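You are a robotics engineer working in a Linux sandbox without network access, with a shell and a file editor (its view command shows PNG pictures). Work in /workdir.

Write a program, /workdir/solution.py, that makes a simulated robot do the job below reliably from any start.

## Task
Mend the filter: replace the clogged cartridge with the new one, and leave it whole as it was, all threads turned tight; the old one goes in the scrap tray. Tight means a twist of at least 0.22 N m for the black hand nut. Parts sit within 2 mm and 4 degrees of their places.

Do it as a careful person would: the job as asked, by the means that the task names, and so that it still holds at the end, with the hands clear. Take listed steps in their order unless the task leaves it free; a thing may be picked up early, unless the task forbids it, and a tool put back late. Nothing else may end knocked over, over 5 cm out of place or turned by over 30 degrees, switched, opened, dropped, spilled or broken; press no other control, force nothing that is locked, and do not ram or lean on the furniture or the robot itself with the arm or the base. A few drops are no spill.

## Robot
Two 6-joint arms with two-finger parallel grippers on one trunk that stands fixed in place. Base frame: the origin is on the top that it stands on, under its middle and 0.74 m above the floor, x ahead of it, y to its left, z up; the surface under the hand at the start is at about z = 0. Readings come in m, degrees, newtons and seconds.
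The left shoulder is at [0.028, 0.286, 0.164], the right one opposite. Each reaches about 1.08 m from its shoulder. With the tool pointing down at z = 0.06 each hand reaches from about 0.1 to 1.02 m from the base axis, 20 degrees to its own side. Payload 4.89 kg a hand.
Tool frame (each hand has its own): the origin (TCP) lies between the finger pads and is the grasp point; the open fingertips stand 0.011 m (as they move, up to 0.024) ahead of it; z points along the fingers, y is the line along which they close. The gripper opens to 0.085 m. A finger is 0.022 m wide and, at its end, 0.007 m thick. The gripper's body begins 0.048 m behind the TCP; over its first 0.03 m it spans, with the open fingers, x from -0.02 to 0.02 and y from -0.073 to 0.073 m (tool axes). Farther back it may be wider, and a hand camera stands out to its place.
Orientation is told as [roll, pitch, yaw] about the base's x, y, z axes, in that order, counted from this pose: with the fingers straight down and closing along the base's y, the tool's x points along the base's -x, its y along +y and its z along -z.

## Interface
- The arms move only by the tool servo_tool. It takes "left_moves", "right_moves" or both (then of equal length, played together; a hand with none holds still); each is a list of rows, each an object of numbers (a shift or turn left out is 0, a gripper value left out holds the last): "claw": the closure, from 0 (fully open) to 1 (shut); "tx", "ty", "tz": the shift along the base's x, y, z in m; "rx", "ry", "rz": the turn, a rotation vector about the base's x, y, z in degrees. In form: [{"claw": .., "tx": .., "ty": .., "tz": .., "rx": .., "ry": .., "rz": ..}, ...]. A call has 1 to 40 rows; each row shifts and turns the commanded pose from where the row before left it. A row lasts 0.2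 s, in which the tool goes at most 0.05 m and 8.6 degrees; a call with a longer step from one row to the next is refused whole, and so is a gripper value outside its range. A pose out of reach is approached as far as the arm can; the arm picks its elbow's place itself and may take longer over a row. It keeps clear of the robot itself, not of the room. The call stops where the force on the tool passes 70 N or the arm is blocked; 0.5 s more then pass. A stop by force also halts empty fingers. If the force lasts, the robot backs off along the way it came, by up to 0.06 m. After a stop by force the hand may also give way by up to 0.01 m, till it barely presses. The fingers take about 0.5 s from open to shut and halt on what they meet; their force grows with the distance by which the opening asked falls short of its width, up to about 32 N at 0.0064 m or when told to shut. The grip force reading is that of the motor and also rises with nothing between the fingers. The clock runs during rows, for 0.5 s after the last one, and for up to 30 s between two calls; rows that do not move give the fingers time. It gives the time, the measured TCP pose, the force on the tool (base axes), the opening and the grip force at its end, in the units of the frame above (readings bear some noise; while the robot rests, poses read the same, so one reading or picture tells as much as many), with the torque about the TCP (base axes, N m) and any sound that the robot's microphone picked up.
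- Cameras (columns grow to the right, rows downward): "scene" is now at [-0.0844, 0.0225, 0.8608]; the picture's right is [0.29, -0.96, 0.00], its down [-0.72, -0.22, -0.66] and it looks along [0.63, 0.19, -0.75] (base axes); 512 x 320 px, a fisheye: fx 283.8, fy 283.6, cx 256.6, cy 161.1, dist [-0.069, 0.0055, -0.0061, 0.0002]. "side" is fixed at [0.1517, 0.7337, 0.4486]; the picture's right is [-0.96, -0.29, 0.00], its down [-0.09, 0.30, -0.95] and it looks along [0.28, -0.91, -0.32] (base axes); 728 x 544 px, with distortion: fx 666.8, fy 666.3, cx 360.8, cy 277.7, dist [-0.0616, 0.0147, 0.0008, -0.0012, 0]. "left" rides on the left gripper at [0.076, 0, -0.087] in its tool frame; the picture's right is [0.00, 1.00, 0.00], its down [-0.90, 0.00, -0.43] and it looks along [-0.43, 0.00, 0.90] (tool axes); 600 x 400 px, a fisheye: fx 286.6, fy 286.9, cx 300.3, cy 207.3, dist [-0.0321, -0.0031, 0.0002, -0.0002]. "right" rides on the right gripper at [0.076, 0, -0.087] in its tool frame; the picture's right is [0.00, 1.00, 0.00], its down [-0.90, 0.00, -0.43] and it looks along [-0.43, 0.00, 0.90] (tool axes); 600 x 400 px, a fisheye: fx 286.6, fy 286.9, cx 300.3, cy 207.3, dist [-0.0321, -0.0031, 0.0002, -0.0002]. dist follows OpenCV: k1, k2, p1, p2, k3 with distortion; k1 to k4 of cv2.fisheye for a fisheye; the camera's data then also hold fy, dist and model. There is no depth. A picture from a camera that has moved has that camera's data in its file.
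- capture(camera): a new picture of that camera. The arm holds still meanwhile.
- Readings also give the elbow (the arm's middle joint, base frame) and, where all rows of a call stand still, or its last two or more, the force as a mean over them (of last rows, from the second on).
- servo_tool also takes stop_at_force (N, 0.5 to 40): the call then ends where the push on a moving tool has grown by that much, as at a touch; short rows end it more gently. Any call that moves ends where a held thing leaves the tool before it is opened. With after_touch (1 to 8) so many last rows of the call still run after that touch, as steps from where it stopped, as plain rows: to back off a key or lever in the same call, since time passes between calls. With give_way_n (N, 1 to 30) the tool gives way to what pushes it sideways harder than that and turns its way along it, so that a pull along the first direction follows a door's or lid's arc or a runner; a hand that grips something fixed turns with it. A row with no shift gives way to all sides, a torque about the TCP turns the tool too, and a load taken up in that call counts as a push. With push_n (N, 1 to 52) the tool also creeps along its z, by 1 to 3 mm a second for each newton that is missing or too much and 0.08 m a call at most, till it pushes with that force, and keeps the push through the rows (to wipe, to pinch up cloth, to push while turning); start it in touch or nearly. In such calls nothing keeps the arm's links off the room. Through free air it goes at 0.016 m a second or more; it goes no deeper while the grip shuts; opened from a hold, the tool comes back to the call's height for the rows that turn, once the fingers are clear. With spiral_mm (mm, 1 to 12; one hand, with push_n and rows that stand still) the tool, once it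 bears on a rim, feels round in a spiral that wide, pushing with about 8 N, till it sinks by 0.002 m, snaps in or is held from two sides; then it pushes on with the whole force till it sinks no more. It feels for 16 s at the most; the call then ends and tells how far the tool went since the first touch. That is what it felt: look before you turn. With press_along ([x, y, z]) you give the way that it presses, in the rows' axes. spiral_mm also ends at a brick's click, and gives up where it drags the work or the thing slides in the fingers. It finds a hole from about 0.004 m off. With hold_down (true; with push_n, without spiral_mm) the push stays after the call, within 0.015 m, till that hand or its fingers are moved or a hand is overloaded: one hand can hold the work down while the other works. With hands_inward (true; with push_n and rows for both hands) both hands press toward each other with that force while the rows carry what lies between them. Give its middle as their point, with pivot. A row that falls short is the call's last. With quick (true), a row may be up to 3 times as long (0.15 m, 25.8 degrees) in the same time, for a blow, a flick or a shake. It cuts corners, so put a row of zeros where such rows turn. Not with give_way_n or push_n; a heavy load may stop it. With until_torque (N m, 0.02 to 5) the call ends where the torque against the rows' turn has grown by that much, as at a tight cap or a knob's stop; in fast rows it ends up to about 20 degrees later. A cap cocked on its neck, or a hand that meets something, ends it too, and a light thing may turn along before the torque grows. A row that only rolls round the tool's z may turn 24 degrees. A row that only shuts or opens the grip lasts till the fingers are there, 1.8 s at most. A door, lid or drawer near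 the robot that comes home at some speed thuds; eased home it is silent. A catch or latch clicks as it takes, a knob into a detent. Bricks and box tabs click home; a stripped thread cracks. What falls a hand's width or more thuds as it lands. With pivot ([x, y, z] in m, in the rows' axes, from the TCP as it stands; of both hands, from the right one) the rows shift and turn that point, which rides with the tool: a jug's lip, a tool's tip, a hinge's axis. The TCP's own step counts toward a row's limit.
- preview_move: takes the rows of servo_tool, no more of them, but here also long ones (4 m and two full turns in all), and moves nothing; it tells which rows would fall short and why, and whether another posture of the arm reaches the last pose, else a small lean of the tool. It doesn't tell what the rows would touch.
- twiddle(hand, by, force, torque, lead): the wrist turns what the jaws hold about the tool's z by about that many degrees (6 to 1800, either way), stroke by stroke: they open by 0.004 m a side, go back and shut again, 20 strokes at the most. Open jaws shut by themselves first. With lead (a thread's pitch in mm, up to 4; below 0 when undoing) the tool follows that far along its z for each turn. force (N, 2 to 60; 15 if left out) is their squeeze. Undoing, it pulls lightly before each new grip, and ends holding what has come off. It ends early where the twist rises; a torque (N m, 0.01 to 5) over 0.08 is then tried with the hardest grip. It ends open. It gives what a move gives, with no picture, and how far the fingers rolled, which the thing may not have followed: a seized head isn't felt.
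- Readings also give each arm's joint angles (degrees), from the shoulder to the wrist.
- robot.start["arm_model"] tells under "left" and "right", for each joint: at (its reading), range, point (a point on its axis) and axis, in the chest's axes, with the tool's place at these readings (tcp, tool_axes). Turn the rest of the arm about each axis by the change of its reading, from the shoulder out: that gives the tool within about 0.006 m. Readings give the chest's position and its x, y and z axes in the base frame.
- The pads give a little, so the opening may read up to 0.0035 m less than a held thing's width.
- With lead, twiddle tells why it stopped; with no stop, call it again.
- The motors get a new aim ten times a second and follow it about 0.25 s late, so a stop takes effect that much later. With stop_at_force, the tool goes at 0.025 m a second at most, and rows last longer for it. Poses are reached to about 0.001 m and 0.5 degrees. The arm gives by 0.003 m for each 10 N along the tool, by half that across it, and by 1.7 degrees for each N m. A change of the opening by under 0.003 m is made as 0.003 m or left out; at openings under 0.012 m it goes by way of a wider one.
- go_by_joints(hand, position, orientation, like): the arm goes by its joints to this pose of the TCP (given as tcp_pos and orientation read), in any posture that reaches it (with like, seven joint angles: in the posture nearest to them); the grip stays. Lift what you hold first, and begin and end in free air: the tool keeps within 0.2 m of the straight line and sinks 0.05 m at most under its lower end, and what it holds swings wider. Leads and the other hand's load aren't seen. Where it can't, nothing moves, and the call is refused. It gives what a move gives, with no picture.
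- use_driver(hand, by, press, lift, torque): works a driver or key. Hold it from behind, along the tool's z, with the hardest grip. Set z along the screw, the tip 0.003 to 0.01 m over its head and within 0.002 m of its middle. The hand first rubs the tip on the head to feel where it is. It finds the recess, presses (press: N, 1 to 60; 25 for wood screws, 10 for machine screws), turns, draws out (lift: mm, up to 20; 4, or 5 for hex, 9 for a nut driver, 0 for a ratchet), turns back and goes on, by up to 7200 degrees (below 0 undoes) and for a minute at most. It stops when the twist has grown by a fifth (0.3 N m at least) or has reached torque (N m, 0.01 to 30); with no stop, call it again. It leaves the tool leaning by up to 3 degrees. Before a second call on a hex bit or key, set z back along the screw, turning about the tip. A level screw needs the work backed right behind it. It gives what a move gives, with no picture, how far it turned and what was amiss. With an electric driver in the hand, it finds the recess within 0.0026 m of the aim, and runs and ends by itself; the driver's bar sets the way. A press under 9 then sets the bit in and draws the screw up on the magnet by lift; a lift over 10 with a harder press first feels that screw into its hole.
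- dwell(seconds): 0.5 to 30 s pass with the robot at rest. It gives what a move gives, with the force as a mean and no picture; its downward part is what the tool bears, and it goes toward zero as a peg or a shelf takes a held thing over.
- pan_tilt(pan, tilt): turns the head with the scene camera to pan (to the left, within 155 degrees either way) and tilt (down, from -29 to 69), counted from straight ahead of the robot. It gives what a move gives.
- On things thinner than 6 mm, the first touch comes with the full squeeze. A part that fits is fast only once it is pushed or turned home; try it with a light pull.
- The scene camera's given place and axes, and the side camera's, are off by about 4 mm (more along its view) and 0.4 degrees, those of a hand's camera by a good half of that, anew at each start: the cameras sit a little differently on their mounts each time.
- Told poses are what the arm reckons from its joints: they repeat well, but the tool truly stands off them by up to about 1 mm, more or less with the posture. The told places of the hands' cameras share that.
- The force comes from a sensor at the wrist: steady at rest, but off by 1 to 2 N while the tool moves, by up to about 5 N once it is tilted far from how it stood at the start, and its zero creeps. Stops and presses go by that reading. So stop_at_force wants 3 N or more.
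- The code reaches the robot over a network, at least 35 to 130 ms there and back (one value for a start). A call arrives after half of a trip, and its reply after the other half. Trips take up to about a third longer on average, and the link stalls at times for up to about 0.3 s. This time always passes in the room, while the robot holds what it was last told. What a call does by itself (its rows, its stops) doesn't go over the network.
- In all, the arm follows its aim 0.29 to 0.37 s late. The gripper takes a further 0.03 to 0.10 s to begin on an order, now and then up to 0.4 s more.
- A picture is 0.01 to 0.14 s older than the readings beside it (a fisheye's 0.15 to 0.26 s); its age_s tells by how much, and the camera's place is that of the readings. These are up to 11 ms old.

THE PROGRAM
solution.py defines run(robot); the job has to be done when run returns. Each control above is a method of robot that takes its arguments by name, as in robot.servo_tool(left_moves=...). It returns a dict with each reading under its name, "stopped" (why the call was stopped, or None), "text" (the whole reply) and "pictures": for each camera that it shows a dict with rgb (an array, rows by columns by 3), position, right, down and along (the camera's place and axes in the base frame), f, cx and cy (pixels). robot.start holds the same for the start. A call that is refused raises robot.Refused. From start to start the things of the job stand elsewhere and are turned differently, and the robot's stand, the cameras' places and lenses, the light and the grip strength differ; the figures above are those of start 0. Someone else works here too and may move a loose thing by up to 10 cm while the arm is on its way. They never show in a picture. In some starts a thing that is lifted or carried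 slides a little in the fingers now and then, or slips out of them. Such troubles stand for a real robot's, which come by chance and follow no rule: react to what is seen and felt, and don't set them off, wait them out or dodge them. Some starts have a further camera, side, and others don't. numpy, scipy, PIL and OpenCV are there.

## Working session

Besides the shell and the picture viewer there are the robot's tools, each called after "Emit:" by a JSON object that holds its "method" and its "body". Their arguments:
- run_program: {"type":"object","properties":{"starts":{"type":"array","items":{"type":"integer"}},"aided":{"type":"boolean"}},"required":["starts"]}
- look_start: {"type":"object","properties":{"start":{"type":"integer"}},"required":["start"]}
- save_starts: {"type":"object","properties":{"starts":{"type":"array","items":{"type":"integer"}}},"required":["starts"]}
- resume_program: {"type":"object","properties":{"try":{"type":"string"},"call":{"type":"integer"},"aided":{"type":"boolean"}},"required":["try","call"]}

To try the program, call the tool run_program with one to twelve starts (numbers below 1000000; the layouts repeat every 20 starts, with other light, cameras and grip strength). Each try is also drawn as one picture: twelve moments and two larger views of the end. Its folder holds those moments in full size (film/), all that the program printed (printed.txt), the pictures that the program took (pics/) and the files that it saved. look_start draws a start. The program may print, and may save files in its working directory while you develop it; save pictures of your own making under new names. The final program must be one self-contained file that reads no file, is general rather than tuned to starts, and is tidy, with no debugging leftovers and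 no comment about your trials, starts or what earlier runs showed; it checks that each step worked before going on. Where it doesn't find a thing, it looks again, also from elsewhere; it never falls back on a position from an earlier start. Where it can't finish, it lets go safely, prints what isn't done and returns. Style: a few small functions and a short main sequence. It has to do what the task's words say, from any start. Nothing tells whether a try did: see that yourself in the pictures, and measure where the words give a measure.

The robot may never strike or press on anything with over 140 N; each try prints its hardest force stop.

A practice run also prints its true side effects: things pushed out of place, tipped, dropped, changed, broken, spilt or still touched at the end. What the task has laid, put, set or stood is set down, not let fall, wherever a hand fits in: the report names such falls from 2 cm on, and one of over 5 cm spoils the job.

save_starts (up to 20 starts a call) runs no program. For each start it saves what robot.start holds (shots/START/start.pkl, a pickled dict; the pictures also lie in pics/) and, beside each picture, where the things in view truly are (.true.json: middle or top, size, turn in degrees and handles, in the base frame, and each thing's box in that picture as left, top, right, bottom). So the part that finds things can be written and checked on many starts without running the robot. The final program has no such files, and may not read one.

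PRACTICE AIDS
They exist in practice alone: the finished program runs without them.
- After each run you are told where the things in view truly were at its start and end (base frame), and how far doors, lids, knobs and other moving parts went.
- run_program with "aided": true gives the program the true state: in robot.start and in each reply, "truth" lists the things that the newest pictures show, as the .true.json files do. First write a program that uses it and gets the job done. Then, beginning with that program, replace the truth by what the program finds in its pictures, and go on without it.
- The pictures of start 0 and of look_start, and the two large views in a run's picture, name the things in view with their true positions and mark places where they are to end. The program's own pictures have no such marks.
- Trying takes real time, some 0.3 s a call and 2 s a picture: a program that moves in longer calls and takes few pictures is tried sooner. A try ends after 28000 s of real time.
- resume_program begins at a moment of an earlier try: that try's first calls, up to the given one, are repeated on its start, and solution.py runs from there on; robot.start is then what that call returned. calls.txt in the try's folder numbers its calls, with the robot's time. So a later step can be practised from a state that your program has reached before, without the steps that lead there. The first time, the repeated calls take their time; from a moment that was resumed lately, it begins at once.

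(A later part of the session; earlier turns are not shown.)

```bash
cd /workdir && cat dev/ctl.py
```

```text
PITCH = 0.00125   # the thread's advance in one turn
THREAD = 0.0075   # how far above its seat the nut comes free
CLEAR = 0.168     # what passes at this height clears the filter's rod
TWIST = 0.3       # the torque to tighten to, with a margin over the 0.22 N m asked
PRESS = 42        # the push under which the fingertips pass that torque on
WRIST = 156       # how far the wrist rolls either way
NEAR = 0.045      # how far short of a loose part the hand stops to look
TIPS = 0.0235     # how far the nearly shut fingertips stand ahead of the TCP
ROW = ("tx", "ty", "tz", "rx", "ry", "rz")
# The hand as balls (x, y, z, radius): camera, knuckles, body and wrist about the TCP, and a finger about its pad.
HAND = np.array([[-0.08, 0, 0.105, 0.035], [0, 0.046, 0.072, 0.025], [0, -0.046, 0.072, 0.025],
                 [0, 0, 0.1, 0.045], [0, 0, 0.17, 0.045], [0, 0, 0.242, 0.065]])
FINGER = np.array([[0.006, 0.004, -0.016, 0.005], [-0.006, 0.004, -0.016, 0.005], [0, 0.009, 0.015, 0.011], [0, 0.016, 0.045, 0.02]])
# Things to keep clear of are posts (x, y, top, radius): the feet of the robot's mast and arms, the ground
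# that is hard to reach round them, and whatever stands beside the work area.
FIXTURES = [(0, 0, 0.11, 0.055), (0, 0, 0, 0.14)] + [post for side in (1, -1) for post in (
    (0.06, 0.42 * side, 0.25, 0.09), (0.06, 0.42 * side, 0, 0.23), (0.35, 0.97 * side, 0.15, 0.5))]
# The filter head as posts (to the side of its rod, top, radius): plate, collar, ports and rod.
HEAD_POSTS = ((0, 0.01, 0.08), (0, 0.04, 0.04), (0.055, 0.035, 0.02), (-0.055, 0.035, 0.02), (0, 0.155, 0.008))
# The colour, least tint, height and area of the flat things; the leaflet stands behind the others.
FLAT = {"tray": ("red", 1.2, 0.025, 0.0215), "board": ("green", 1.12, 0.01, 0.029), "leaflet": ("white", 0.8, 0, 0.05, (0.4, -0.4))}
OPEN_AIR = ((0.24, -0.16), (0.42, 0.16))  # where either hand moves freely
LOOKOUTS = (((0.26, 0.14), (0.26, -0.14)), ((0.42, 0.1), (0.42, -0.1)),
            ((0.34, 0.26), (0.3, 0.05)), ((0.34, -0.26), (0.3, -0.05)))


class Trouble(Exception):
    """A step did not work out."""


def wrap(angle):
    return (angle + 180) % 360 - 180


def bearing(direction):
    return np.degrees(np.arctan2(direction[1], direction[0]))


def attitude(stance):
    """The turn of a stance, which is a tool pose as x, y, z, roll, pitch and yaw."""
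    return Rotation.from_euler("xyz", stance[..., 3:], degrees=True)


def raised(stance, by):
    return stance + [0, 0, by, 0, 0, 0]


def backed(stance, by):
    return stance + np.r_[attitude(stance).apply(by * UP), 0, 0, 0]


def in_line(start, goal, turn):
    """Whether the goal lies along the tool's axis from the start, with a yaw that differs by less than the turn."""
    aside = attitude(start).inv().apply((goal - start)[:3])[:2]
    return np.hypot(*aside) < 0.015 and np.all(np.abs(goal - start)[3:] < (8, 8, turn))


def spine(part, centre, axis):
    """Points on a part's axis: its middle and one near each end."""
    return centre + np.outer((0, 0.35, -0.35), axis) * part.height


def leaning_posts(xs, ys):
    """Posts for the leaflet, of which these points were seen. It leans back from its front edge, which may go on unseen."""
    for y in np.arange(ys.max(initial=-0.1) - 0.5, ys.min(initial=0.1) + 0.5, 0.012):
        front = min(xs[abs(ys - y) < 0.03], default=min(xs, default=0.48))
        for depth in np.arange(0, 0.2, 0.01):
            yield front + depth, y, 1.4 * depth, 0.005


def rows_through(stances, step, turn):
    """Rows that lead from stance to stance, no longer than step and turn, with a halt at each corner."""
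    rows = []
    for start, end in zip(stances, stances[1:]):
        shift, angles = np.split(end - start, 2)
        way = np.linspace(start, end, int(max(np.linalg.norm(shift) / step, np.abs(angles).sum() / turn)) + 2)
        turns = (attitude(way[1:]) * attitude(way[:-1]).inv()).as_rotvec(degrees=True)
        rows += [dict(zip(ROW, row)) for row in np.c_[np.diff(way[:, :3], axis=0), turns].tolist()] + [{}]
    return rows[:-1]


class Bench:
    """What is known of the things on the table."""

    def __init__(self):
        self.mounted = {NUT, BELL, OLD}  # the parts that are on the rod
        self.poses = {}                  # where the head and the loose parts were last seen
        self.patches = {name: np.zeros((0, 3)) for name in FLAT}
        self.posts = FIXTURES

    def note_surroundings(self, views):
        for name, known in self.patches.items():
            self.patches[name] = known if len(known) else patch(views, *FLAT[name])
        tray, board, leaflet = self.patches.values()
        wall = [point for point in tray[:, :2] if self.depth_in_tray(point) < 0.006]
        self.posts = np.array(FIXTURES + [(*point, 0.03, 0) for point in wall] + [(x, y, 0, 0) for x, y, _ in tray[::5]]
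                              + [(*point, 0.005) for point in board[::5]] + list(leaning_posts(*leaflet.T[:2])))

    def depth_in_tray(self, point):
        return cv2.pointPolygonTest(cv2.convexHull(np.float32(self.patches["tray"][:, :2])), point[:2].tolist(), True)

    def room(self, balls, but=None):
        """How far each of these balls stays from everything on the table but one part."""
        posts = [self.posts]
        for part, (centre, axis) in self.poses.items():
            if part is HEAD:
                posts += [[*(centre + out * np.cross(UP, axis))[:2], top, radius] for out, top, radius in HEAD_POSTS]
                posts += [[*centre[:2], fitted.seat + fitted.height / 2, fitted.radius] for fitted in self.mounted]
            elif part is not but:
                posts += [[*point[:2], 2 * centre[2], part.radius] for point in spine(part, centre, axis)]
        posts = np.vstack(posts)
        beside = np.linalg.norm(balls[:, None, :2] - posts[:, :2], axis=2) - posts[:, 3]
        return np.maximum(beside, balls[:, 2:3] - posts[:, 2]).min(axis=1) - balls[:, 3]

    def vacant(self):
        """The places where a part that is missed might be."""
        strips = np.array_split(grid(*TABLE, 0.006), 60)
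        return np.vstack([strip[self.room(np.c_[lifted(strip, 0.02), 0 * strip[:, 0]]) > 0] for strip in strips])

    def free_spots(self):
        """Bare places before the robot, the roomiest first."""
        spots = grid((0.14, -0.24), (0.41, 0.25), 0.02)
        merit = np.minimum(self.room(np.c_[spots, 0 * spots]), 0.08) - 0.03 * np.linalg.norm(spots - (0.3, 0), axis=1)
        return spots[np.argsort(-merit)[:12]]


class Arm:
    def __init__(self, robot, readings, bench, name, side):
        self.robot, self.readings, self.bench, self.name, self.side = robot, readings, bench, name, side
        self.mount = np.zeros(6)  # the correction of its camera
        self.bias = np.zeros(2)   # from where this camera puts the head by its label to the rod
        self.load = None          # the part in the fingers
        self.hold = None          # that part's pose relative to the tool

    def __getitem__(self, reading):
        return np.array(self.readings[f"{self.name}_{reading}"])

    @property
    def stance(self):
        joints, (roll, pitch, yaw) = self["joint angles"], self["orientation"]
        wound = self.side * (joints[-1] - joints[0])
        return np.r_[self["tcp_pos"], roll, pitch, wound + wrap(yaw - wound)]

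    def aim(self, place, yaw=None, pitch=0, roll=0):
        """The stance at this place, with the yaw counted the way the wrist gets there; by default it rolls to its middle."""
        out = np.array(place[:2]) - (0.06, 0.42 * self.side)
        middle = bearing(out) + self.side * np.degrees(np.arcsin(min(1, 0.134 / np.linalg.norm(out))))
        return np.r_[place, roll, pitch, middle + (0 if yaw is None else wrap(yaw - middle))]

    def facing(self, place, way):
        """The stance at this place in which the camera looks that way, as nearly as the wrist allows."""
        stance = self.aim(place)
        return stance + [0, 0, 0, 0, 0, np.clip(wrap(bearing(way) - stance[5]), -WRIST, WRIST)]

    def holding(self, centre, yaw, tipped=0):
        """The stance that holds the load with its middle at this place, upright or tipped forward by so many degrees."""
        offset, (x, y, z) = self.hold
        roll, pitch = np.degrees(y * z), tipped - np.degrees(np.arctan2(x, z))
        return self.aim(centre - attitude(np.r_[centre, roll, pitch, yaw]).apply(offset), yaw, pitch, roll)

    def balls(self, stance, width):
        """The fingers at this opening, the hand and the two joints behind it, as balls."""
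        finger, turn = FINGER + [0, width / 2, 0, 0], attitude(stance)
        balls = np.r_[finger, finger * [1, -1, 1, 1], HAND]
        balls[:, :3] = stance[:3] + turn.apply(balls[:, :3])
        across = attitude(self.aim(balls[-1, :3])).apply([0, 1, 0])
        joint = balls[-1, :3] - 0.1 * unit(np.cross(across, turn.apply(UP)))
        return np.r_[balls, [[*joint, 0.06], [*(joint + 0.127 * self.side * across), 0.06]]]

    def holds(self, part):
        return abs(self["width"] - 2 * part.radius) < 0.003

    def send(self, rows, **options):
        """Play the rows, and tell whether something stopped them."""
        for first in range(0, len(rows), 40):
            self.readings.update(self.robot.servo_tool(**{f"{self.name}_moves": rows[first:first + 40]}, **options))
            if self.load and (not self.holds(self.load) or "left the tool" in str(self.readings["stopped"])):
                raise Trouble(f"the {self.load.name} slipped out of the fingers")
            if self.readings["stopped"]:
                return True
        return False

    def move(self, *stances, step=0.03, **options):
        self.send(rows_through([self.stance, *stances], step, 8), **options)
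        miss = np.abs(self.stance - stances[-1])
        if miss[:3].max() > 0.003 or miss[3:].max() > 3:
            raise Trouble(f"the {self.name} hand fell short of its aim")

    def open(self, width=0.085):
        self.send([{"claw": max(1 - float(width) / 0.085, 0)}])

    def feel(self, stance):
        """Go gently toward the stance, as far as the first touch."""
        return self.send(rows_through([self.stance, stance], 0.0025, 8), stop_at_force=4)

    def wiggle(self):
        """Rock the load on the rim that it bears on, round an ever wider cone, till it sinks in."""
        rim, lean = self.stance[2], 0.24 * np.sqrt(np.arange(101))
        for steps in np.diff(lean * np.exp(5j * np.pi * lean)).reshape(-1, 5).tolist():
            if self.stance[2] > rim - 0.002:
                self.send([{"rx": step.real, "ry": step.imag} for step in steps], push_n=2)

    def route(self, goal):
        """The corners of a way to the goal: up, across with the hand upright, and down. A load stays low where it can."""
        start, z = self.stance, CLEAR + 0.03
        if in_line(start, goal, 10):
            back = attitude(start).apply(UP) @ (goal - start)[:3]
            return [backed(start, max(back, 0)), backed(goal, max(-back, 0))]
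        if self.load:
            low = self.bench.room(np.linspace([*start[:2], 0.12, 0.1], [*goal[:2], 0.12, 0.1], 15)).min() > 0
            hang = np.abs(self.hold[1]) @ (self.load.radius, 0, self.load.height / 2) - self.hold[0][2]
            z = hang + (0.04 if low else CLEAR)
        up, over = (raised(stance, max(z - stance[2], 0)) for stance in (start, goal))
        return [up, *(stance * [1, 1, 1, 0, 0, 1] for stance in (up, over) if abs(stance[4]) > 10), over]

    def travel(self, goal):
        """Go to the goal; down among the things on the table the hand stops at a touch."""
        *way, over = self.route(goal)
        if goal[2] < min(CLEAR + 0.02, over[2] - 0.005):
            self.move(*way, over, over + (goal - over) * max(over[2] - CLEAR - 0.03, 0) / (over[2] - goal[2]))
            self.move(goal, step=0.005, stop_at_force=6)
        else:
            self.move(*way, over, goal)

    def reaches(self, *stances):
        """Whether the hand can get to these stances in turn, with some roll to spare at the last."""
        rolled = [stances[-1] + [0, 0, 0, 0, 0, spare] for spare in (8, -8)]
        rows = list(filter(None, rows_through([self.stance, *self.route(stances[0]), *stances, *rolled], 0.1, 20)))
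        return "fall short" not in self.robot.preview_move(**{f"{self.name}_moves": rows[:40]})["text"]

    def park(self):
        self.travel(self.aim([0.55, 0.36 * self.side, 0.42]))

    def look(self, rows=None):
        self.send([{}])
        return View(self.robot.capture(camera=self.name)["pictures"][self.name], self.mount, rows)

    def grip(self, part):
        self.send([{"claw": 1}])
        if not self.holds(part):
            raise Trouble(f"the fingers missed the {part.name}")

    def take(self, part, pose):
        """Grip the part in this pose; the fingers centre it between them."""
        inverse = attitude(self.stance).inv()
        self.hold = inverse.apply(pose[0] - self["tcp_pos"]) * [1, 0, 1], unit(inverse.apply(pose[1]) * [1, 0, 1])
        self.grip(part)
        self.load = part

    def check_hold(self):
        """See whether the load has slid or tilted in the fingers; a large change has to show clearly."""
        views, frame, tcp = [self.look()], attitude(self.stance).as_matrix(), self["tcp_pos"]
        pose = tcp + frame @ self.hold[0], frame @ self.hold[1]
        centres = pose[0] + grid((-0.018, -0.024), (0.019, 0.025), 0.003) @ frame.T[::2]
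        tilted = Rotation.from_rotvec(np.outer(range(-48, 49, 4), frame[:, 1]), degrees=True).apply(pose[1])

        def merit(match):
            (centre, axis), share = match
            return share - 3 * np.linalg.norm(centre - pose[0]) - 0.3 * np.cbrt(np.linalg.norm(axis - pose[1]))
        seen, share = max((refine(views, self.load, guess, (0.003, 0.001, 0.003), lean, frame)
                           for axes, lean in ((pose[1][None], 0), (tilted, (0.05, 0.01, 0.05)))
                           for guess in (pose, *candidates(views, self.load, centres, axes, 0.003))), key=merit)
        if share > 0.3:
            self.hold = (seen[0] - tcp) @ frame, seen[1] @ frame

    def land(self, centre, yaw, tipped):
        """Lower the load to this place till it touches, and tell whether it got there."""
        self.travel(raised(self.holding(centre, yaw, tipped), 0.03))
        self.check_hold()
        stance = self.holding(centre, yaw, tipped)
        self.move(raised(stance, 0.025), step=0.005)
        self.feel(raised(stance, -0.01))
        return self.stance[2] - stance[2] < 0.015

    def back_out(self, by):
        self.send(rows_through([self.stance, backed(self.stance, by)], 0.015, 8))

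    def draw_out(self):
        """Lift the load and draw it back as far as the arm allows, since its far end may lie under a shoulder."""
        clear = raised(self.stance, 0.03)
        self.move(clear, backed(clear, 0.08 if self.reaches(backed(clear, 0.08)) else NEAR), step=0.015)

    def release(self):
< truncated lines 286-371 >
...le."""
        known = self.bench.patches["tray"]
        for place in ([known[:, :2].mean(axis=0) + (0.04, 0)] if len(known) else []) + list(sum(LOOKOUTS, ())):
            stance = self.arm.aim([*place, 0.3], 0)
            if self.arm.reaches(stance):
                self.arm.travel(stance)
                views = [self.arm.look()]
                points = patch(views, *FLAT["tray"])
                if 0.8 < len(points) * 0.004 ** 2 / FLAT["tray"][3] < 1.35:
                    self.bench.patches["tray"] = points
                    self.bench.note_surroundings(views)
                    return np.array(cv2.minAreaRect(np.float32(1000 * points[:, :2]))[0]) / 1000
        raise Trouble("the scrap tray is nowhere to be seen")

    # Choosing

    def feasible(self, part, stances, width):
        """Of these stances, those in reach that leave the hand room; first the roomiest that take little turning."""
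        def room(stance):
            balls = np.vstack([self.arm.balls(backed(stance, by), width) for by in (0, NEAR)])
            return np.minimum(self.bench.room(balls, part), 0.025)

        def merit(stance):
            strain = abs(stance[5] - self.arm.aim(stance[:3])[5]) + 2 * abs(stance[5] - self.arm.stance[5])
            return room(stance).sum() - 1e-5 * strain
        untried = [stance for stance in stances if not any(in_line(mishap, stance, 45) for mishap in self.mishaps)]
        for stance in sorted(untried, key=merit, reverse=True):
            if room(stance).min() > 0 and self.arm.reaches(backed(stance, NEAR), stance):
                yield stance

    def best_stance(self, choices, part, pose, width):
        """The best of the choices for a part in this pose, or None."""
        return next((stance for group in choices(self.arm, part, pose) for stance in self.feasible(part, group, width)), None)

    def choose(self, *wishes):
        """The best stance, with the other arm if need be."""
        stance = self.best_stance(*wishes)
        if stance is None:
            self.change_arms()
            stance = self.best_stance(*wishes)
        return stance

    def change_arms(self):
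        self.arm.park()
        self.arm, self.idle = self.idle, self.arm

    # Handling

    def take_up(self, part, stance):
        """Take the loose part that was just seen, with two more looks on the way down."""
        arm, pose = self.arm, self.poses.pop(part)
        arm.open(part.span)
        for short, slack in ((NEAR, 0.01), (0, 0.006)):
            arm.travel(backed(stance, short))
            seen = sight([arm.look()], part, pose, LIKELY)
            if seen is None or np.linalg.norm((seen[0] - pose[0])[:2]) > slack:
                raise Trouble(f"the {part.name} is no longer under the hand")
            stance, pose = stance + np.r_[seen[0] - pose[0], 0, 0, 0], seen
        reverse = part.edges is CAPS and pose[1] @ attitude(stance).apply([1, 0, 1]) < 0
        arm.take(part, (pose[0], -pose[1] if reverse else pose[1]))

    def drag(self, part, pose):
        """Roll or slide a part that leaves the fingers no room toward the open, with the fingertips on top of it."""
        def merit(shift):
            balls = np.c_[lifted(spine(part, *pose) + shift, 0), np.zeros(3)]
            return self.bench.room(balls, part).min() - 0.1 * np.linalg.norm(balls[0, :2] - (0.3, 0))
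        for shift in sorted(0.03 * level_axes(360, 30), key=merit, reverse=True)[:4]:
            stance = self.choose(touches, part, (pose[0] - shift / 4, pose[1]), 0)
            arm, stroke = self.arm, np.r_[shift[:2], -0.001, 0, 0, 0]
            if stance is not None and arm.reaches(stance + stroke):
                arm.open(0)
                arm.travel(raised(stance, 0.02))
                arm.feel(raised(stance, -0.01))
                arm.move(arm.stance + stroke, step=0.002, stop_at_force=15)
                return arm.release()
        raise Trouble(f"the {part.name} is out of reach")

    def stand_up(self, part):
        """See to it that the loose part stands upright where it can be taken from the top. Gives the stance for that."""
        for _ in range(8):
            pose = self.locate(part)
            stance = self.choose(grasps, part, pose, part.span)
            if stance is None:
                self.drag(part, pose)
            elif is_upright(pose) and not stance[4]:
                return stance
            else:
                self.take_up(part, stance)
                self.arm.draw_out()
                self.set_down(part, self.bench.free_spots())
        raise Trouble(f"the {part.name} does not stand")

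    def pick(self, part):
        if part in self.mounted:
            self.take_off(part)
        else:
            self.take_up(part, self.stand_up(part))

    def touch(self, part):
        """Set the fingertips on the part, either side of the rod. Gives how far above its seat it is."""
        arm = self.arm
        home = arm.aim([*self.rod, part.seat + part.height / 2 + TIPS], arm.stance[5])
        arm.travel(raised(home, 0.025))
        arm.open(0.0255)
        arm.feel(raised(home, -0.005))
        return arm.stance[2] - home[2]

    def probe(self, part):
        gap = self.touch(part)
        self.arm.back_out(0.025)
        self.arm.open()
        return gap

    def take_off(self, part):
        arm = self.arm
        self.over_filter(0.2)
        z = part.seat + self.probe(part)
        if z < part.seat - 0.003:
            self.mounted.remove(part)
            raise Trouble(f"the {part.name} is not on the filter")
        if part is NUT:
            z = self.unscrew(z)
        else:
            arm.travel(arm.aim([*self.rod, z + part.grip], arm.stance[5]))
        self.mounted.remove(part)
        arm.take(part, (np.r_[self.rod, z], UP))
        arm.move(raised(arm.stance, 0.025), step=0.005)

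    def set_down(self, part, places, floor=0):
        """Set the held part down, as nearly upright as the grip allows, at the first of these places that will do."""
        arm = self.arm
        tipped = 90 * round((np.degrees(np.arctan2(*arm.hold[1][::2])) - 5) / 90)
        for place in places:
            centre = np.r_[place, floor + (part.radius if tipped % 180 else part.height / 2)]
            for stance in self.feasible(part, [arm.holding(centre, yaw, tipped) for yaw in range(0, 360, 30)], 0.085):
                pose = centre, attitude(np.r_[centre, 0, tipped, stance[5]]).apply(UP)
                regrasp = self.best_stance(grasps, part, pose, part.span)
                if regrasp is not None and bool(regrasp[4]) == bool(tipped):
                    if arm.land(centre, stance[5], tipped):
                        self.poses[part] = pose
                        return arm.release()
                    break
        raise Trouble(f"there is no place for the {part.name}")

    def put_on(self, part):
        """Thread the held part onto the rod, down to where it rests, and let go."""
        arm, rest = self.arm, part.seat + (THREAD if part is NUT else 0)
        self.over_filter(CLEAR + part.height / 2 + part.grip + 0.005)
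        arm.check_hold()
        home = arm.holding(np.r_[self.rod, rest], arm.stance[5])
        for _ in range(2):
            arm.move(raised(home, CLEAR - rest + part.height / 2))
        for tries_left in (3, 2, 1, 0):
            arm.feel(raised(arm.stance, home[2] - arm.stance[2] - 0.006))
            gap = arm.stance[2] - home[2]
            on_rod_end = gap > min(0.014, part.height / 4)
            if gap < 0.003 or not tries_left:
                break
            if on_rod_end:
                arm.send([{}] * 3, push_n=8, spiral_mm=4)
            else:
                arm.wiggle()
        if on_rod_end:
            raise Trouble(f"the {part.name} does not go onto the rod")
        self.mounted.add(part)
        arm.release()

    # The nut

    def stroke(self, z, way, press, pace, **options):
        """Take the nut, its middle at z, with the wrist wound back, and turn it through the wrist's range: way 1 undoes.
        Pressing down keeps the filter from turning along. Tells whether the turn was stopped."""
        arm = self.arm
        start = arm.aim([*self.rod, z + NUT.grip]) - [0, 0, 0, 0, 0, way * WRIST]
        arm.send([{"claw": 0.3}] + [{"rz": (start[5] - arm.stance[5]) / 14}] * 14)
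        arm.move(start, step=0.005, stop_at_force=6)
        arm.grip(NUT)
        arm.send([{"tz": -press}])
        return arm.send([{"rz": way * pace, "tz": way * pace * PITCH / 360}] * (2 * WRIST // pace), **options)

    def unscrew(self, z):
        """Undo the nut, its middle at z, till a light pull lifts it. Gives the height at which it is held then."""
        arm = self.arm
        for count in range(12):
            self.stroke(min(z, NUT.seat + THREAD), 1, *((0, 24) if count else (0.004, 12)))
            z += PITCH * WRIST / 180
            if not count:
                arm.send([{"tz": 0.004}])
            if z > NUT.seat + THREAD + 0.0005:
                arm.send([{"tz": 0.003}, {}, {}])
                if arm["contact_force"][2] > -2.5:
                    return arm.stance[2] - NUT.grip
                arm.send([{"tz": -0.003}])
        raise Trouble("the nut does not come off")

    def screw_on(self):
        """Run the nut down its thread till it is snug, and let go."""
        self.over_filter(0.2)
        for count in range(12):
            z = NUT.seat + max(THREAD - count * PITCH * WRIST / 180, 0)
            if self.stroke(z, -1, 0.0015, 8, until_torque=0.12):
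                return self.arm.release()
        raise Trouble("the nut does not come snug")

    # The steps

    def prepare(self):
        for arm in sorted((self.arm, self.idle), key=lambda arm: -arm.side * arm.stance[1]):
            arm.park()
        for _ in range(2):
            self.change_arms()
            if not self.arm.mount.any():
                self.calibrate()
        self.locate(NEW)

    def remove(self, part):
        if part in self.mounted:
            self.take_off(part)
            self.set_down(part, self.bench.free_spots())
        self.stand_up(part)

    def scrap(self, part):
        if np.all(self.bench.patches["tray"][:, 1] * self.arm.side < 0):
            self.change_arms()
        if not self.is_scrapped(part):
            middle = self.find_tray()
            self.pick(part)
            self.set_down(part, [middle], 0.003)
            if not self.is_scrapped(part):
                raise Trouble(f"the {part.name} is not in the tray")

    def is_scrapped(self, part):
        if part not in self.poses:
            return False
        self.find_tray()
        return self.bench.depth_in_tray(self.locate(part)[0]) > 0.018

    def refit(self, part):
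        self.pick(part)
        self.put_on(part)
        if part is NUT:
            self.screw_on()
        if abs(self.probe(part)) > 0.002:
            raise Trouble(f"the {part.name} is not on its seat")

    def tighten(self):
        """Turn the snug nut on in small steps, till two readings have shown the twist. The fingertips press
        on its top: that holds the filter still, and the twist reads steadier than in a grip."""
        arm, twist, peak = self.arm, 0, 0
        self.over_filter(0.2)
        arm.move(arm.aim([*self.rod, 0.2]))
        self.touch(NUT)
        slack = arm["ft_torque"][2]
        arm.send([{}] * 8, push_n=PRESS)
        for _ in range(50):
            if twist >= TWIST or arm.send([{"rz": -2}]):
                break
            twist, peak = sorted([twist, peak, arm["ft_torque"][2] - slack])[1:]
        arm.back_out(0.025)
        print(f"The nut took a twist of {twist:.2f} N m.")
        if twist < TWIST:
            raise Trouble("the nut is not tight enough yet")
        arm.release()

    def recover(self):
        """After a mishap, free the hand and note where its load is likely to be."""
        arm, part = self.arm, self.arm.load
        self.mishaps.append(arm.stance)
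        if part:
            arm.load = None
            arm.send([{}] * 5)
            if arm.holds(part):
                arm.load = part
                return self.set_down(part, self.bench.free_spots())
            if np.linalg.norm(arm.stance[:2] - self.rod) < 0.02:
                self.mounted.add(part)
        arm.release()

    def persist(self, step, *part):
        """Try a step till it has worked, and tell whether it did."""
        for attempt in range(10):
            try:
                if attempt:
                    self.recover()
                step(*part)
                return True
            except (Trouble, self.robot.Refused) as trouble:
                print(f"Setback: {trouble}.")
        return False

    def withdraw(self):
        """Lower what is still held till it rests, let go and get clear."""
        arm = self.arm
        with suppress(Trouble, self.robot.Refused):
            if arm.load:
                arm.feel(raised(arm.stance, -arm.stance[2]))
        with suppress(Trouble, self.robot.Refused):
            arm.release()
            arm.park()


def grasps(arm, part, pose):
    """Groups of stances for taking a loose part, the most useful first.
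    What a hand takes at a pitch of 45 degrees or more it can set down a quarter turn nearer to upright."""
    centre, axis = pose
    if is_lying(pose):
        for pitch, along in ((55, 0), (45, 0), (0, 0), (45, 0.17), (0, 0.3), (0, -0.3)):
            tops = (axis,) if pitch and part.edges is not CAPS else (axis, -axis)
            along = along * part.height + (0.018 if pitch else 0)
            yield [arm.aim(centre + along * top + (0.034 - part.radius) * UP, bearing(top), pitch) for top in tops]
    else:
        for pitch in (0, 35) if is_upright(pose) else (55, 45, 0):
            yield [arm.aim(centre + part.grip * UP + 0.0002 * pitch * back, bearing(back), pitch) for back in level_axes(360, 30)]


def touches(arm, part, pose):
    """Groups of stances for touching a loose part's top."""
    for point in spine(part, *pose) if is_lying(pose) else pose[:1]:
        top = point + UP * (TIPS + (part.radius if is_lying(pose) else part.height / 2))
        yield [arm.aim(top, yaw) for yaw in range(0, 360, 30)]


def run(robot):
    mender = Mender(robot)
    steps = [("find the filter", mender.prepare),
             ("take the nut off", mender.remove, NUT),
             ("take the bell off", mender.remove, BELL),
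             ("put the clogged cartridge in the scrap tray", mender.scrap, OLD),
             ("fit the new cartridge", mender.refit, NEW),
             ("put the bell back", mender.refit, BELL),
             ("screw the nut on", mender.refit, NUT),
             ("turn the nut tight", mender.tighten),
             ("make sure that the clogged cartridge is still in the tray", mender.scrap, OLD)]
    while steps and mender.persist(*steps[0][1:]):
        steps.pop(0)
    mender.withdraw()
    print(f"Not done: {'; '.join(step[0] for step in steps)}." if steps else "The filter is mended.")
```

```bash
cd /workdir && sed -n 280,375p dev/ctl.py; cat dev/lg.sh; cat mk.sh
```

```text
    def draw_out(self):
        """Lift the load and draw it back as far as the arm allows, since its far end may lie under a shoulder."""
        clear = raised(self.stance, 0.03)
        self.move(clear, backed(clear, 0.08 if self.reaches(backed(clear, 0.08)) else NEAR), step=0.015)

    def release(self):
        self.load = None
        self.open(self["width"] + 0.02)
        self.back_out(NEAR)
        self.open()


class Mender:
    def __init__(self, robot):
        readings, self.robot, self.bench = dict(robot.start), robot, Bench()
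        self.arm, self.idle = (Arm(robot, readings, self.bench, *which) for which in (("left", 1), ("right", -1)))
        self.poses, self.mounted, self.rod = self.bench.poses, self.bench.mounted, None
        self.mishaps = []  # the stances in which something went wrong

    # Looking

    def survey(self, lookouts):
        views = []
        for place in sorted(lookouts, key=lambda place: np.linalg.norm(place - self.arm.stance[:2])):
            with suppress(Trouble):
                self.arm.travel(self.arm.aim([*place, 0.38], 0))
            views.append(self.arm.look(rows=245))
        self.bench.note_surroundings(views)
        return views

    def guesses(self, part):
        """Where the part was last seen, then where it seems to be from one pair of lookouts after another."""
        if part in self.poses:
            yield self.poses[part]
            del self.poses[part]
        for lookouts in LOOKOUTS:
            views = self.survey(lookouts)
            yield from search(views, part, self.bench.vacant())[:3]

    def home_in(self, part, approach):
        """Approach the part and look, till it shows where it was expected. Gives its pose."""
        for pose in self.guesses(part):
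            for _ in range(4):
                approach(*pose)
                seen = sight([self.arm.look()], LABEL if part is HEAD else part, pose)
                if seen is None:
                    break
                shift = (seen[0] - pose[0]) * [1, 1, 0]  # a single view tells the height poorly
                pose = pose[0] + shift, seen[1]
                if np.linalg.norm(shift) < 0.002:
                    self.poses[part] = pose
                    self.mounted.discard(part)
                    return pose
        self.mounted.add(part)  # the one place left
        raise Trouble(f"the {part.name} is nowhere to be seen")

    def over_filter(self, z):
        """Bring the tool over the rod, with its camera on the label's side."""
        def approach(centre, axis):
            self.arm.travel(self.arm.facing([*centre[:2], z], -axis))
        self.rod = self.home_in(HEAD, approach)[0][:2] + self.arm.bias

    def locate(self, part):
        """The pose of a loose part, as seen from close by and not from behind the filter."""
        def approach(centre, _):
            place = np.r_[np.clip(centre[:2], *OPEN_AIR), 0.24]
            with suppress(Trouble):
                self.arm.travel(self.arm.facing(place, centre - place + 0.02 * unit(self.poses[HEAD][0] - centre)))
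        return self.home_in(part, approach)

    def calibrate(self):
        """Learn how the working arm's camera sits, by looking at the nut from three sides."""
        arm, views = self.arm, []
        self.over_filter(0.26)
        front, middle = arm.stance[5], arm.aim([*self.rod, 0])[5]
        for yaw, z in ((front, 0.26), (middle + 120, 0.26), (middle + 120, 0.2), (middle - 120, 0.26),
                       (middle - 120, 0.2), (front, 0.2)):
            arm.move(arm.aim([*self.rod, z], yaw))
            views.append(arm.look())

        def pose_of(x):
            for view in views:
                view.remount(x[2:])
            return np.r_[self.rod + x[:2], NUT.seat], UP
        x, share = fit(views, NUT, pose_of, np.repeat([0.01, 0.002, 0.004], [2, 3, 3]), (12, 6, 3, 2, 2))
        rod, head = pose_of(x)[0][:2], sight(views[::5], LABEL, self.poses.pop(HEAD))
        if share < 0.6 or head is None or np.linalg.norm(rod - head[0][:2]) > 0.002:
            raise Trouble("the views of the nut do not agree")
        arm.mount, arm.bias, self.poses[HEAD] = x[2:], rod - head[0][:2], head

    def find_tray(self):
        """Look at the scrap tray from above. Gives its middle."""
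        known = self.bench.patches["tray"]
        for place in ([known[:, :2].mean(axis=0) + (0.04, 0)] if len(known) else []) + list(sum(LOOKOUTS, ())):
            stance = self.arm.aim([*place, 0.3], 0)
            if self.arm.reaches(stance):
sed -E 's/(left|right) joints allow[^|]*(\| )?//' /workdir/runs/$1/log.txt | grep -vE '^ *[0-9]+ +[0-9.]+ +[lr] [0-9]+ (\{\})? +p .* w [0-9.]+ *$' | grep -v "'claw': 0\|'rz'\|'tz': -\?0.00[14]\|'tz': 0}\| refine " | sed -E "s/\{'stop_at_force': ([0-9]+)\}/saf\1/; s/ +/ /g; s/stopped in row [0-9]+ \([a-z]+ hand\): //; s/the force on the tool changed by as much as was asked/TOUCH/; s/ T \[[^]]*\]//; s/ ax \[-?0.0 -?0.0\]//" | cut -c1-260 | awk '/preview:/{n++; if(n<=1)print; next} {if(n>1)print "   ... " n " previews"; n=0; print}'
cd /workdir; cat dev/vis.py dev/ctl.py "$@" > solution.py; python3 -c "import solution"
```

```bash
cd /workdir && ls runs/027_start208 runs/027_start208/film; grep -n "leant" -r runs/0*/log.txt | cut -c1-220 | head -30; cat runs/027_start208/printed.txt | tail -30
```

```text
runs/027_start208:
calls.txt
film
film.png
log.txt
looks.pkl
pics
printed.txt
solution.py

runs/027_start208/film:
00_0s.png
01_41s.png
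02_81s.png
03_143s.png
04_206s.png
05_313s.png
06_433s.png
07_613s.png
08_803s.png
09_991s.png
10_1161s.png
11_1291s.png
runs/014_start45/log.txt:166: 186  339.0     l 23  {'stop_at_force': 6} p [573.6 279.9  59.2] [0.3, 54.8, 4.8] F [0.3, 2.0, -0.6] T [-0.17, 0.09, 0.25] w 0.0376 the left wrist leant on something, up to 13 N
runs/015_start14/log.txt:185: 217  385.8     r 21  {'stop_at_force': 6} p [459.6 -96.8  55.5] [0.3, 45.1, 39.2] F [1.4, -0.4, -0.6] T [0.0, 0.23, -0.09] w 0.0848 the right wrist leant on something, up to 4 N
runs/015_start17/log.txt:373: 394  638.4    r 17  {'stop_at_force': 6} p [578.8 -92.1 116.8] [-0.1, 55.0, 28.9] F [0.2, 1.1, -1.5] T [-0.17, 0.21, 0.21] w 0.0853 the right wrist leant on something, up to 17 N
runs/015_start17/log.txt:406: 422  689.4    r 18  {'stop_at_force': 6} p [ 581.4 -101.6  113.7] [-0.3, 55.1, 25.9] F [0.1, 1.3, -1.5] T [-0.2, 0.18, 0.24] w 0.0853 the right wrist leant on something, up to 5 N
runs/015_start17/log.txt:448: 455  758.9    r 17  {'stop_at_force': 6} p [576.5 -91.4 114.4] [0.4, 55.0, 29.7] F [0.0, 1.3, -1.8] T [-0.23, 0.19, 0.26] w 0.0853 the right wrist leant on something, up to 10 N
runs/015_start17/log.txt:479: 481  804.1    r 18  {'stop_at_force': 6} p [576.1 -95.4 113.8] [-0.7, 54.8, 27.2] F [0.2, 1.0, -1.6] T [-0.2, 0.22, 0.2] w 0.0853 the right wrist leant on something, up to 11 N
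runs/015_start17/log.txt:519: 512  871.4    r 17  {'stop_at_force': 6} p [578.4 -96.6 115.3] [-0.2, 55.1, 27.6] F [0.4, 1.2, -1.8] T [-0.2, 0.24, 0.21] w 0.0853 the right wrist leant on something, up to 7 N
runs/015_start17/log.txt:588: 564  973.4    r 17  {'stop_at_force': 6} p [578.8 -95.7 117.0] [-0.6, 55.3, 27.4] F [0.3, 1.1, -1.6] T [-0.17, 0.19, 0.19] w 0.0853 the right wrist leant on something, up to 8 N
runs/017_start110/log.txt:162: 214  498.2     r 40   p [170.3 -65.4 258.1] [-0.1, -21.7, 150.0] F [-0.2, -1.4, -0.7] T [0.19, -0.02, -0.06] w 0.0405 the left upper arm leant on something, up to 9 N
runs/027_start208/log.txt:470: 347  589.8    l 9   p [ 156.1 -150.1  141.5] [-0.1, 1.1, -119.1] F [6.9, 9.9, -3.7] T [0.46, -0.23, -0.02] w 0.0568 the right upper arm leant on something, up to 13 N
runs/027_start208/log.txt:473: 348  591.5   l 5 {}  p [ 156.0 -150.1  141.6] [0.0, 1.2, -119.0] F [6.9, 10.6, -3.1] T [0.41, -0.22, -0.03] w 0.0568 the right upper arm leant on something, up to 12 N
runs/027_start208/log.txt:477: 359  596.6    l 16   p [ 171.8 -128.0   76.3] [0.0, -1.0, -30.1] F [0.0, -0.4, -0.7] T [0.08, 0.01, 0.0] w 0.0568 the right upper arm leant on something, up to 17 N
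runs/027_start214/log.txt:359: 273  517.8    r 10   p [167.7 166.1 135.6] [-0.3, 0.9, 95.5] F [3.7, -1.0, -5.4] T [-0.47, 0.06, -0.13] w 0.0569 the left upper arm leant on something, up to 7 N
runs/027_start214/log.txt:363: 280  521.4     r 9   p [163.8  94.8  68.9] [0.3, -0.4, 59.9] F [1.3, 1.0, -0.9] T [-0.18, 0.22, 0.02] w 0.0569 the left upper arm leant on something, up to 5 N
Setback: the nut slipped out of the fingers.
Setback: the nut slipped out of the fingers.
Setback: the nut slipped out of the fingers.
Setback: the bell slipped out of the fingers.
Setback: the left hand fell short of its aim.
Setback: the left hand fell short of its aim.
Setback: the left hand fell short of its aim.
Setback: the left hand fell short of its aim.
Setback: the left hand fell short of its aim.
Setback: the left hand fell short of its aim.
Setback: the left hand fell short of its aim.
Setback: the left hand fell short of its aim.
Setback: the new cartridge slipped out of the fingers.
The nut took a twist of 0.23 N m.
Setback: the nut is not tight enough yet.
The nut took a twist of 0.37 N m.
The filter is mended.
```

View /workdir/runs/027_start208/film/07_613s.png

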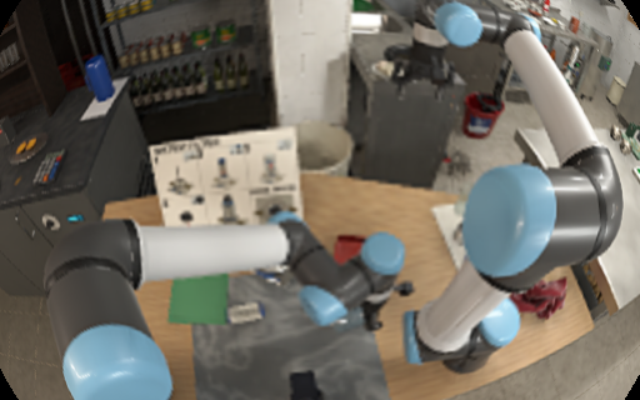

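```bash
cd /workdir && sed -n 440,500p runs/027_start208/log.txt | cut -c1-260; cat dev/hooks.py
```

```text
 323  553.2     refine bell 0.37 [ 127.0 -202.6   27.2] ax (-120, 0) ERR [-13.0 -22.6  -0.8] tilt 90
 323  553.2     refine bell 0.55 [ 133.7 -190.8   27.5] ax (-119, 1) ERR [ -6.3 -10.8  -0.5] tilt 90
 323  553.2     refine bell 0.37 [ 124.3 -207.1   26.7] ax (-120, -1) ERR [-15.7 -27.1  -1.3] tilt 90
 323  553.2     match bell 0.54 [ 133.7 -190.8   27.5] ax (-119, 1) ERR [ -6.3 -10.8  -0.5] tilt 90
 326  556.0     refine bell 0.57 [ 133.9 -190.9   27.2] ax (-118, 2) ERR [ -6.1 -10.9  -0.8] tilt 90
 326  556.0     refine bell 0.76 [ 140.4 -181.0   29.4] ax (-119, 0) ERR [ 0.4 -1.0  1.4] tilt 90
 326  556.0     refine bell 0.54 [ 133.8 -191.6   27.7] ax (-119, 2) ERR [ -6.2 -11.6  -0.3] tilt 90
 326  556.0     match bell 0.76 [ 140.4 -181.0   29.4] ax (-119, 0) ERR [ 0.4 -1.0  1.4] tilt 90
 329  558.8     refine bell 0.76 [ 140.0 -180.5   29.1] ax (-119, 0) ERR [-0.0 -0.5  1.1] tilt 90
 329  558.8     refine bell 0.75 [ 139.8 -180.6   28.8] ax (-119, 0) ERR [-0.2 -0.6  0.8] tilt 90
 329  558.8     refine bell 0.54 [ 133.5 -190.9   27.7] ax (-119, 1) ERR [ -6.5 -10.9  -0.3] tilt 90
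 329  558.8     match bell 0.75 [ 140.0 -180.5   29.1] ax (-119, 0) ERR [-0.0 -0.5  1.1] tilt 90
 329  558.8    > change_arms
 331  565.6    preview: (row 9: the arm would meet the other arm; short by 0.028 m and 2.0 deg
 332  565.6    preview: (row 10: the arm would meet the other arm; short by 0.049 m and 0.0 de
 333  565.6    preview: (row 9: the arm would meet the other arm; short by 0.052 m and 0.0 deg
 334  565.6    preview: (row 9: the arm would meet the other arm; short by 0.028 m and 5.0 deg
 335  565.6    > take_up bell
 336  567.3     l 1 {'claw': 0.1294}  p [549.8 360.3 420.4] [0.1, -0.1, 8.9] F [0.3, 0.0, 0.1] T [0.03, 0.04, 0.0] w 0.0743 
 338  579.1     l 25  {'stop_at_force': 6} p [ 153.9 -152.6   77.1] [-0.1, 0.3, -118.6] F [0.0, -0.1, 0.3] T [0.04, -0.01, 0.02] w 0.0743 
 340  580.0     refine bell 0.75 [ 139.1 -180.6   27.8] ax (-119, 0) ERR [-0.9 -0.6 -0.2] tilt 90
 340  580.0     refine bell 0.75 [ 139.1 -180.6   27.8] ax (-119, 0) ERR [-0.9 -0.6 -0.2] tilt 90
 340  580.0     refine bell 0.29 [ 126.9 -192.6   27.8] ax (-120, 0) ERR [-13.1 -12.6  -0.2] tilt 90
 340  580.0     match bell 0.82 [ 139.1 -180.6   27.8] ax (-119, 0) ERR [-0.9 -0.6 -0.2] tilt 90
 342  584.4     l 9  {'stop_at_force': 6} p [ 154.6 -153.6   34.0] [0.0, -0.1, -119.1] F [0.4, 0.4, 0.2] T [-0.03, 0.06, 0.01] w 0.0743 
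 344  585.3     refine bell 0.72 [ 139.0 -180.4   28.1] ax (-119, 0) ERR [-1.0 -0.4  0.1] tilt 90
 344  585.3     refine bell 0.72 [ 139.0 -180.4   28.1] ax (-119, 0) ERR [-1.0 -0.4  0.1] tilt 90
 344  585.3     refine bell 0.26 [ 125.8 -194.2   28.8] ax (-119, 0) ERR [-14.2 -14.2   0.8] tilt 90
 344  585.3     match bell 0.77 [ 139.0 -180.4   28.1] ax (-119, 0) ERR [-1.0 -0.4  0.1] tilt 90
 345  587.2     l 1 {'claw': 1}  p [ 154.3 -153.7   33.1] [0.0, -0.1, -119.1] F [0.2, 0.2, 0.0] T [-0.01, 0.05, -0.01] w 0.0568 
 347  589.8    l 9   p [ 156.1 -150.1  141.5] [-0.1, 1.1, -119.1] F [6.9, 9.9, -3.7] T [0.46, -0.23, -0.02] w 0.0568 the right upper arm leant on something, up to 13 N
 347  589.8    !! Trouble('the left hand fell short of its aim') [ 156.1 -150.1  141.5   -0.1    1.1 -119.1] 
 347  589.8  > recover
 348  591.5   l 5 {}  p [ 156.0 -150.1  141.6] [0.0, 1.2, -119.0] F [6.9, 10.6, -3.1] T [0.41, -0.22, -0.03] w 0.0568 the right upper arm leant on something, up to 12 N
 348  591.5   > set_down bell
 354  591.5    preview: (row 3: the arm would meet the other arm; short by 0.03 m and 13.0 deg
 355  591.5    preview: (row 4: the arm would meet the other arm; short by 0.0 m and 15.0 degr
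 359  596.6    l 16   p [ 171.8 -128.0   76.3] [0.0, -1.0, -30.1] F [0.0, -0.4, -0.7] T [0.08, 0.01, 0.0] w 0.0568 the right upper arm leant on something, up to 17 N
 359  596.6    !! Trouble('the left hand fell short of its aim') [ 171.8 -128.0   76.3    0.0   -1.0  -30.1] 
 359  596.6  > recover
 360  598.3   l 5 {}  p [ 171.8 -128.0   76.3] [0.0, -1.0, -30.1] F [0.2, -0.1, -0.8] T [0.05, 0.03, 0.0] w 0.0568 
 360  598.3   > set_down bell
 365  598.3    preview: (row 5: the arm would meet the other arm; short by 0.009 m and 19.0 de
 367  598.3    preview: (row 8: the arm would meet the other arm; short by 0.003 m and 7.0 deg
 368  598.3    preview: (row 9: the arm would meet the other arm; short by 0.0 m and 13.0 degr
 373  611.3    l 27  {'stop_at_force': 6} p [ 201.0 -172.3   67.6] [0.1, -0.2, 90.2] F [0.4, -0.5, 0.6] T [0.01, 0.03, 0.01] w 0.0568 stopped in row 27 (left hand): the force on the tool changed by as much as was asked
 373  611.3    !! Trouble('the left hand fell short of its aim') [ 201.0 -172.3   67.6    0.1   -0.2   90.2] 
 373  611.3  > recover
 374  613.0   l 5 {}  p [ 201.0 -172.2   67.6] [0.1, -0.2, 90.2] F [0.1, 0.0, 0.4] T [-0.01, -0.02, 0.01] w 0.0568 
 374  613.0   > set_down bell
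 375  613.0    preview: (row 5: the arm would meet the other arm; short by 0.038 m and 0.0 deg
 378  613.0    preview: (row 7: the arm would meet the other arm; short by 0.027 m and 0.0 deg
 382  613.0    preview: (row 16: the arm would meet the other arm; short by 0.0 m and 11.0 deg
 383  613.0    preview: (row 16: the arm would meet the other arm; short by 0.0 m and 7.0 degr
 390  627.0    l 27  {'stop_at_force': 6} p [ 184.4 -113.3   67.3] [0.2, -0.1, -60.5] F [0.1, 0.3, -0.4] T [-0.01, 0.02, 0.02] w 0.0568 stopped in row 27 (left hand): the force on the tool changed by as much as was asked
 390  627.0    !! Trouble('the left hand fell short of its aim') [ 184.4 -113.3   67.3    0.2   -0.1  -60.5] 
 390  627.0  > recover
 391  628.6   l 5 {}  p [ 184.4 -113.3   67.3] [0.2, -0.1, -60.5] F [0.1, 0.1, -0.7] T [0.02, 0.01, 0.03] w 0.0568 
 391  628.6   > set_down bell
 397  628.6    preview: (row 6: the arm would meet the other arm; short by 0.002 m and 3.0 deg
 398  628.6    preview: (row 7: the arm would meet the other arm; short by 0.0 m and 13.0 degr


# ---- dev logging ----
import time, pickle, traceback
np.set_printoptions(suppress=True, precision=1, linewidth=220, floatmode='fixed')
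_S = dict(depth=0, clock=0, truth={}, n=0, r={})
def _log(*a):
    if 'f' not in _S: _S['f'] = open('log.txt', 'w')
    print(f"{_S['n']:4d} {_S['clock']:6.1f}", ' ' * _S['depth'], *a, file=_S['f'], flush=True)
_N = {'nut': 'black hand nut', 'bell': 'clear filter bell', 'label': 'water filter head', 'filter head': 'water filter head'}
def _err(part, pose):
    t = _S['truth'].get(_N.get(part.name, part.name))
    if pose is None: return 'None' + (f" true {t['centre']} tilt {t['tilt']}" if t else '')
    s = f"{pose[0] * 1000} ax {np.degrees(pose[1][:2]) if pose[1][2] > .9 else (round(bearing(pose[1])), round(np.degrees(np.arcsin(pose[1][2]))))}"
    return s + (f" ERR {(pose[0] - t['centre']) * 1000} tilt {t['tilt']}" if t else '')
class _Spy:
    def __init__(s, r): s._r = r; s.start = r.start; s.Refused = r.Refused
    def __getattr__(s, k):
        def f(**kw):
            _S['n'] += 1
            r = getattr(s._r, k)(**kw)
            _S['clock'] = r.get('clock', _S['clock'])
            if k == 'capture':
                _S['truth'] = {t['name']: t for t in r.get('truth') or [] if 'centre' in t}
            if k == 'preview_move' and 'short' in r['text']: _log('preview:', r['text'][r['text'].index('('):][:70])
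            if k == 'servo_tool':
                h = 'left' if 'left_moves' in kw else 'right'; rows = kw[h + '_moves']; o = {a: b for a, b in kw.items() if 'moves' not in a}
                ex = ' | '.join(l for l in r['text'].split('\n') if not l.startswith(('left_', 'right_', 'chest', 'head pan', 'clock', 'left joints', 'right joints', 'stops so far')))
                if o or ex or (len(rows[0]) < 6 and rows != [{}]):
                    _log(h[0], len(rows), {a: round(b, 4) for a, b in rows[0].items()} if len(rows[0]) < 6 else '', o or '', 'p', np.array(r[h + '_tcp_pos']) * 1000, r[h + '_orientation'], 'F', r[h + '_contact_force'], 'T', r[h + '_ft_torque'], 'w', r[h + '_width'], ex.replace("; the commanded pose now lies on the row's line, as far along as the tool got", '')[:260])
            return r
        return f
def _trace(cls, name):
    g = getattr(cls, name)
    def f(self, *a, **k):
        _log('>', name, *[x.name for x in a if isinstance(x, Part)]); _S['depth'] += 1
        try: return g(self, *a, **k)
        except Exception as e:
            if not hasattr(e, 'told'): e.told = 1; _log('!!', repr(e), self.arm.stance * [1e3, 1e3, 1e3, 1, 1, 1], '' if isinstance(e, Trouble) else traceback.format_exc())
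            raise
        finally:
            _S['depth'] -= 1
            if name == 'calibrate': _log('mount', self.arm.mount * 1000, 'bias', (self.arm.bias * 1000).round(2).tolist())
    setattr(cls, name, f)
for _n in 'survey over_filter locate drag calibrate find_tray change_arms stand_up take_up take_off set_down put_on probe touch unscrew screw_on tighten remove scrap refit fasten recover prepare'.split():
    if hasattr(Mender, _n): _trace(Mender, _n)
_rm = resting_match
def resting_match(views, part, poses):
    p, q = _rm(views, part, poses); _log('match', part.name, f'{q:.2f}', _err(part, p)); return p, q
_se = search
def search(views, part, places):
    t = time.process_time(); r = _se(views, part, places); _log('search', part.name, len(r), f'{time.process_time() - t:.1f}s'); return r
_rf = refine
def refine(views, part, pose, *a, **k):
    p, q = _rf(views, part, pose, *a, **k); _S.setdefault('q', []).append(round(float(q), 2))
    if np.ndim(k.get('lean')) == 0: _log('refine', part.name, f'{q:.2f}', _err(part, p))
    return p, q
_ft = fit
def fit(views, part, pose_of, spread, spans):
    x, q = _ft(views, part, pose_of, spread, spans)
    if len(views) > 4: _log('cal share', f'{q:.2f}', _err(part, pose_of(x)))
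    return x, q
_ch = Arm.check_hold
def _check(self, *a):
    h = self.hold; _S['q'] = []; r = _ch(self, *a); R = attitude(self.stance)
    _log('hold', self.load.name, _S['q'], h[0] * 1000, np.degrees(h[1][:2]), '->', self.hold[0] * 1000, np.degrees(self.hold[1][:2]), '|', _err(self.load, (self['tcp_pos'] + R.apply(self.hold[0]), R.apply(self.hold[1]))))
    return r
Arm.check_hold = _check
_lk = Arm.look
def _look(self, *a, **k):
    v = _lk(self, *a, **k)
    _S['r'][_S['n']] = dict(cam=self.name, mount=self.mount, stance=self.stance, truth=_S['truth'], load=self.load and self.load.name, hold=self.hold, by=[f.name for f in traceback.extract_stack()[-6:-1]])
    pickle.dump(_S['r'], open('looks.pkl', 'wb')); return v
Arm.look = _look
_run = run
def run(robot):
    try: _run(_Spy(robot)); _log('END')
    except Exception as e: _log(traceback.format_exc()); print('CRASH', repr(e))
_pa = patch
def patch(views, colour, *a):
    p = _pa(views, colour, *a)
    if colour == 'white': _log('leaflet', len(p), p[:, :2].min(0) * 1000 if len(p) else '', p[:, :2].max(0) * 1000 if len(p) else '', _S['truth'].get('water filter leaflet', {}).get('centre'))
    if len(views) == 1 and colour == 'red': _log('patch', len(p) * 16e-6 / .0215, cv2.minAreaRect(np.float32(p[:, :2] * 1000))[0] if len(p) else '', _S['truth'].get('scrap tray', {}).get('centre'))
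    return p
```

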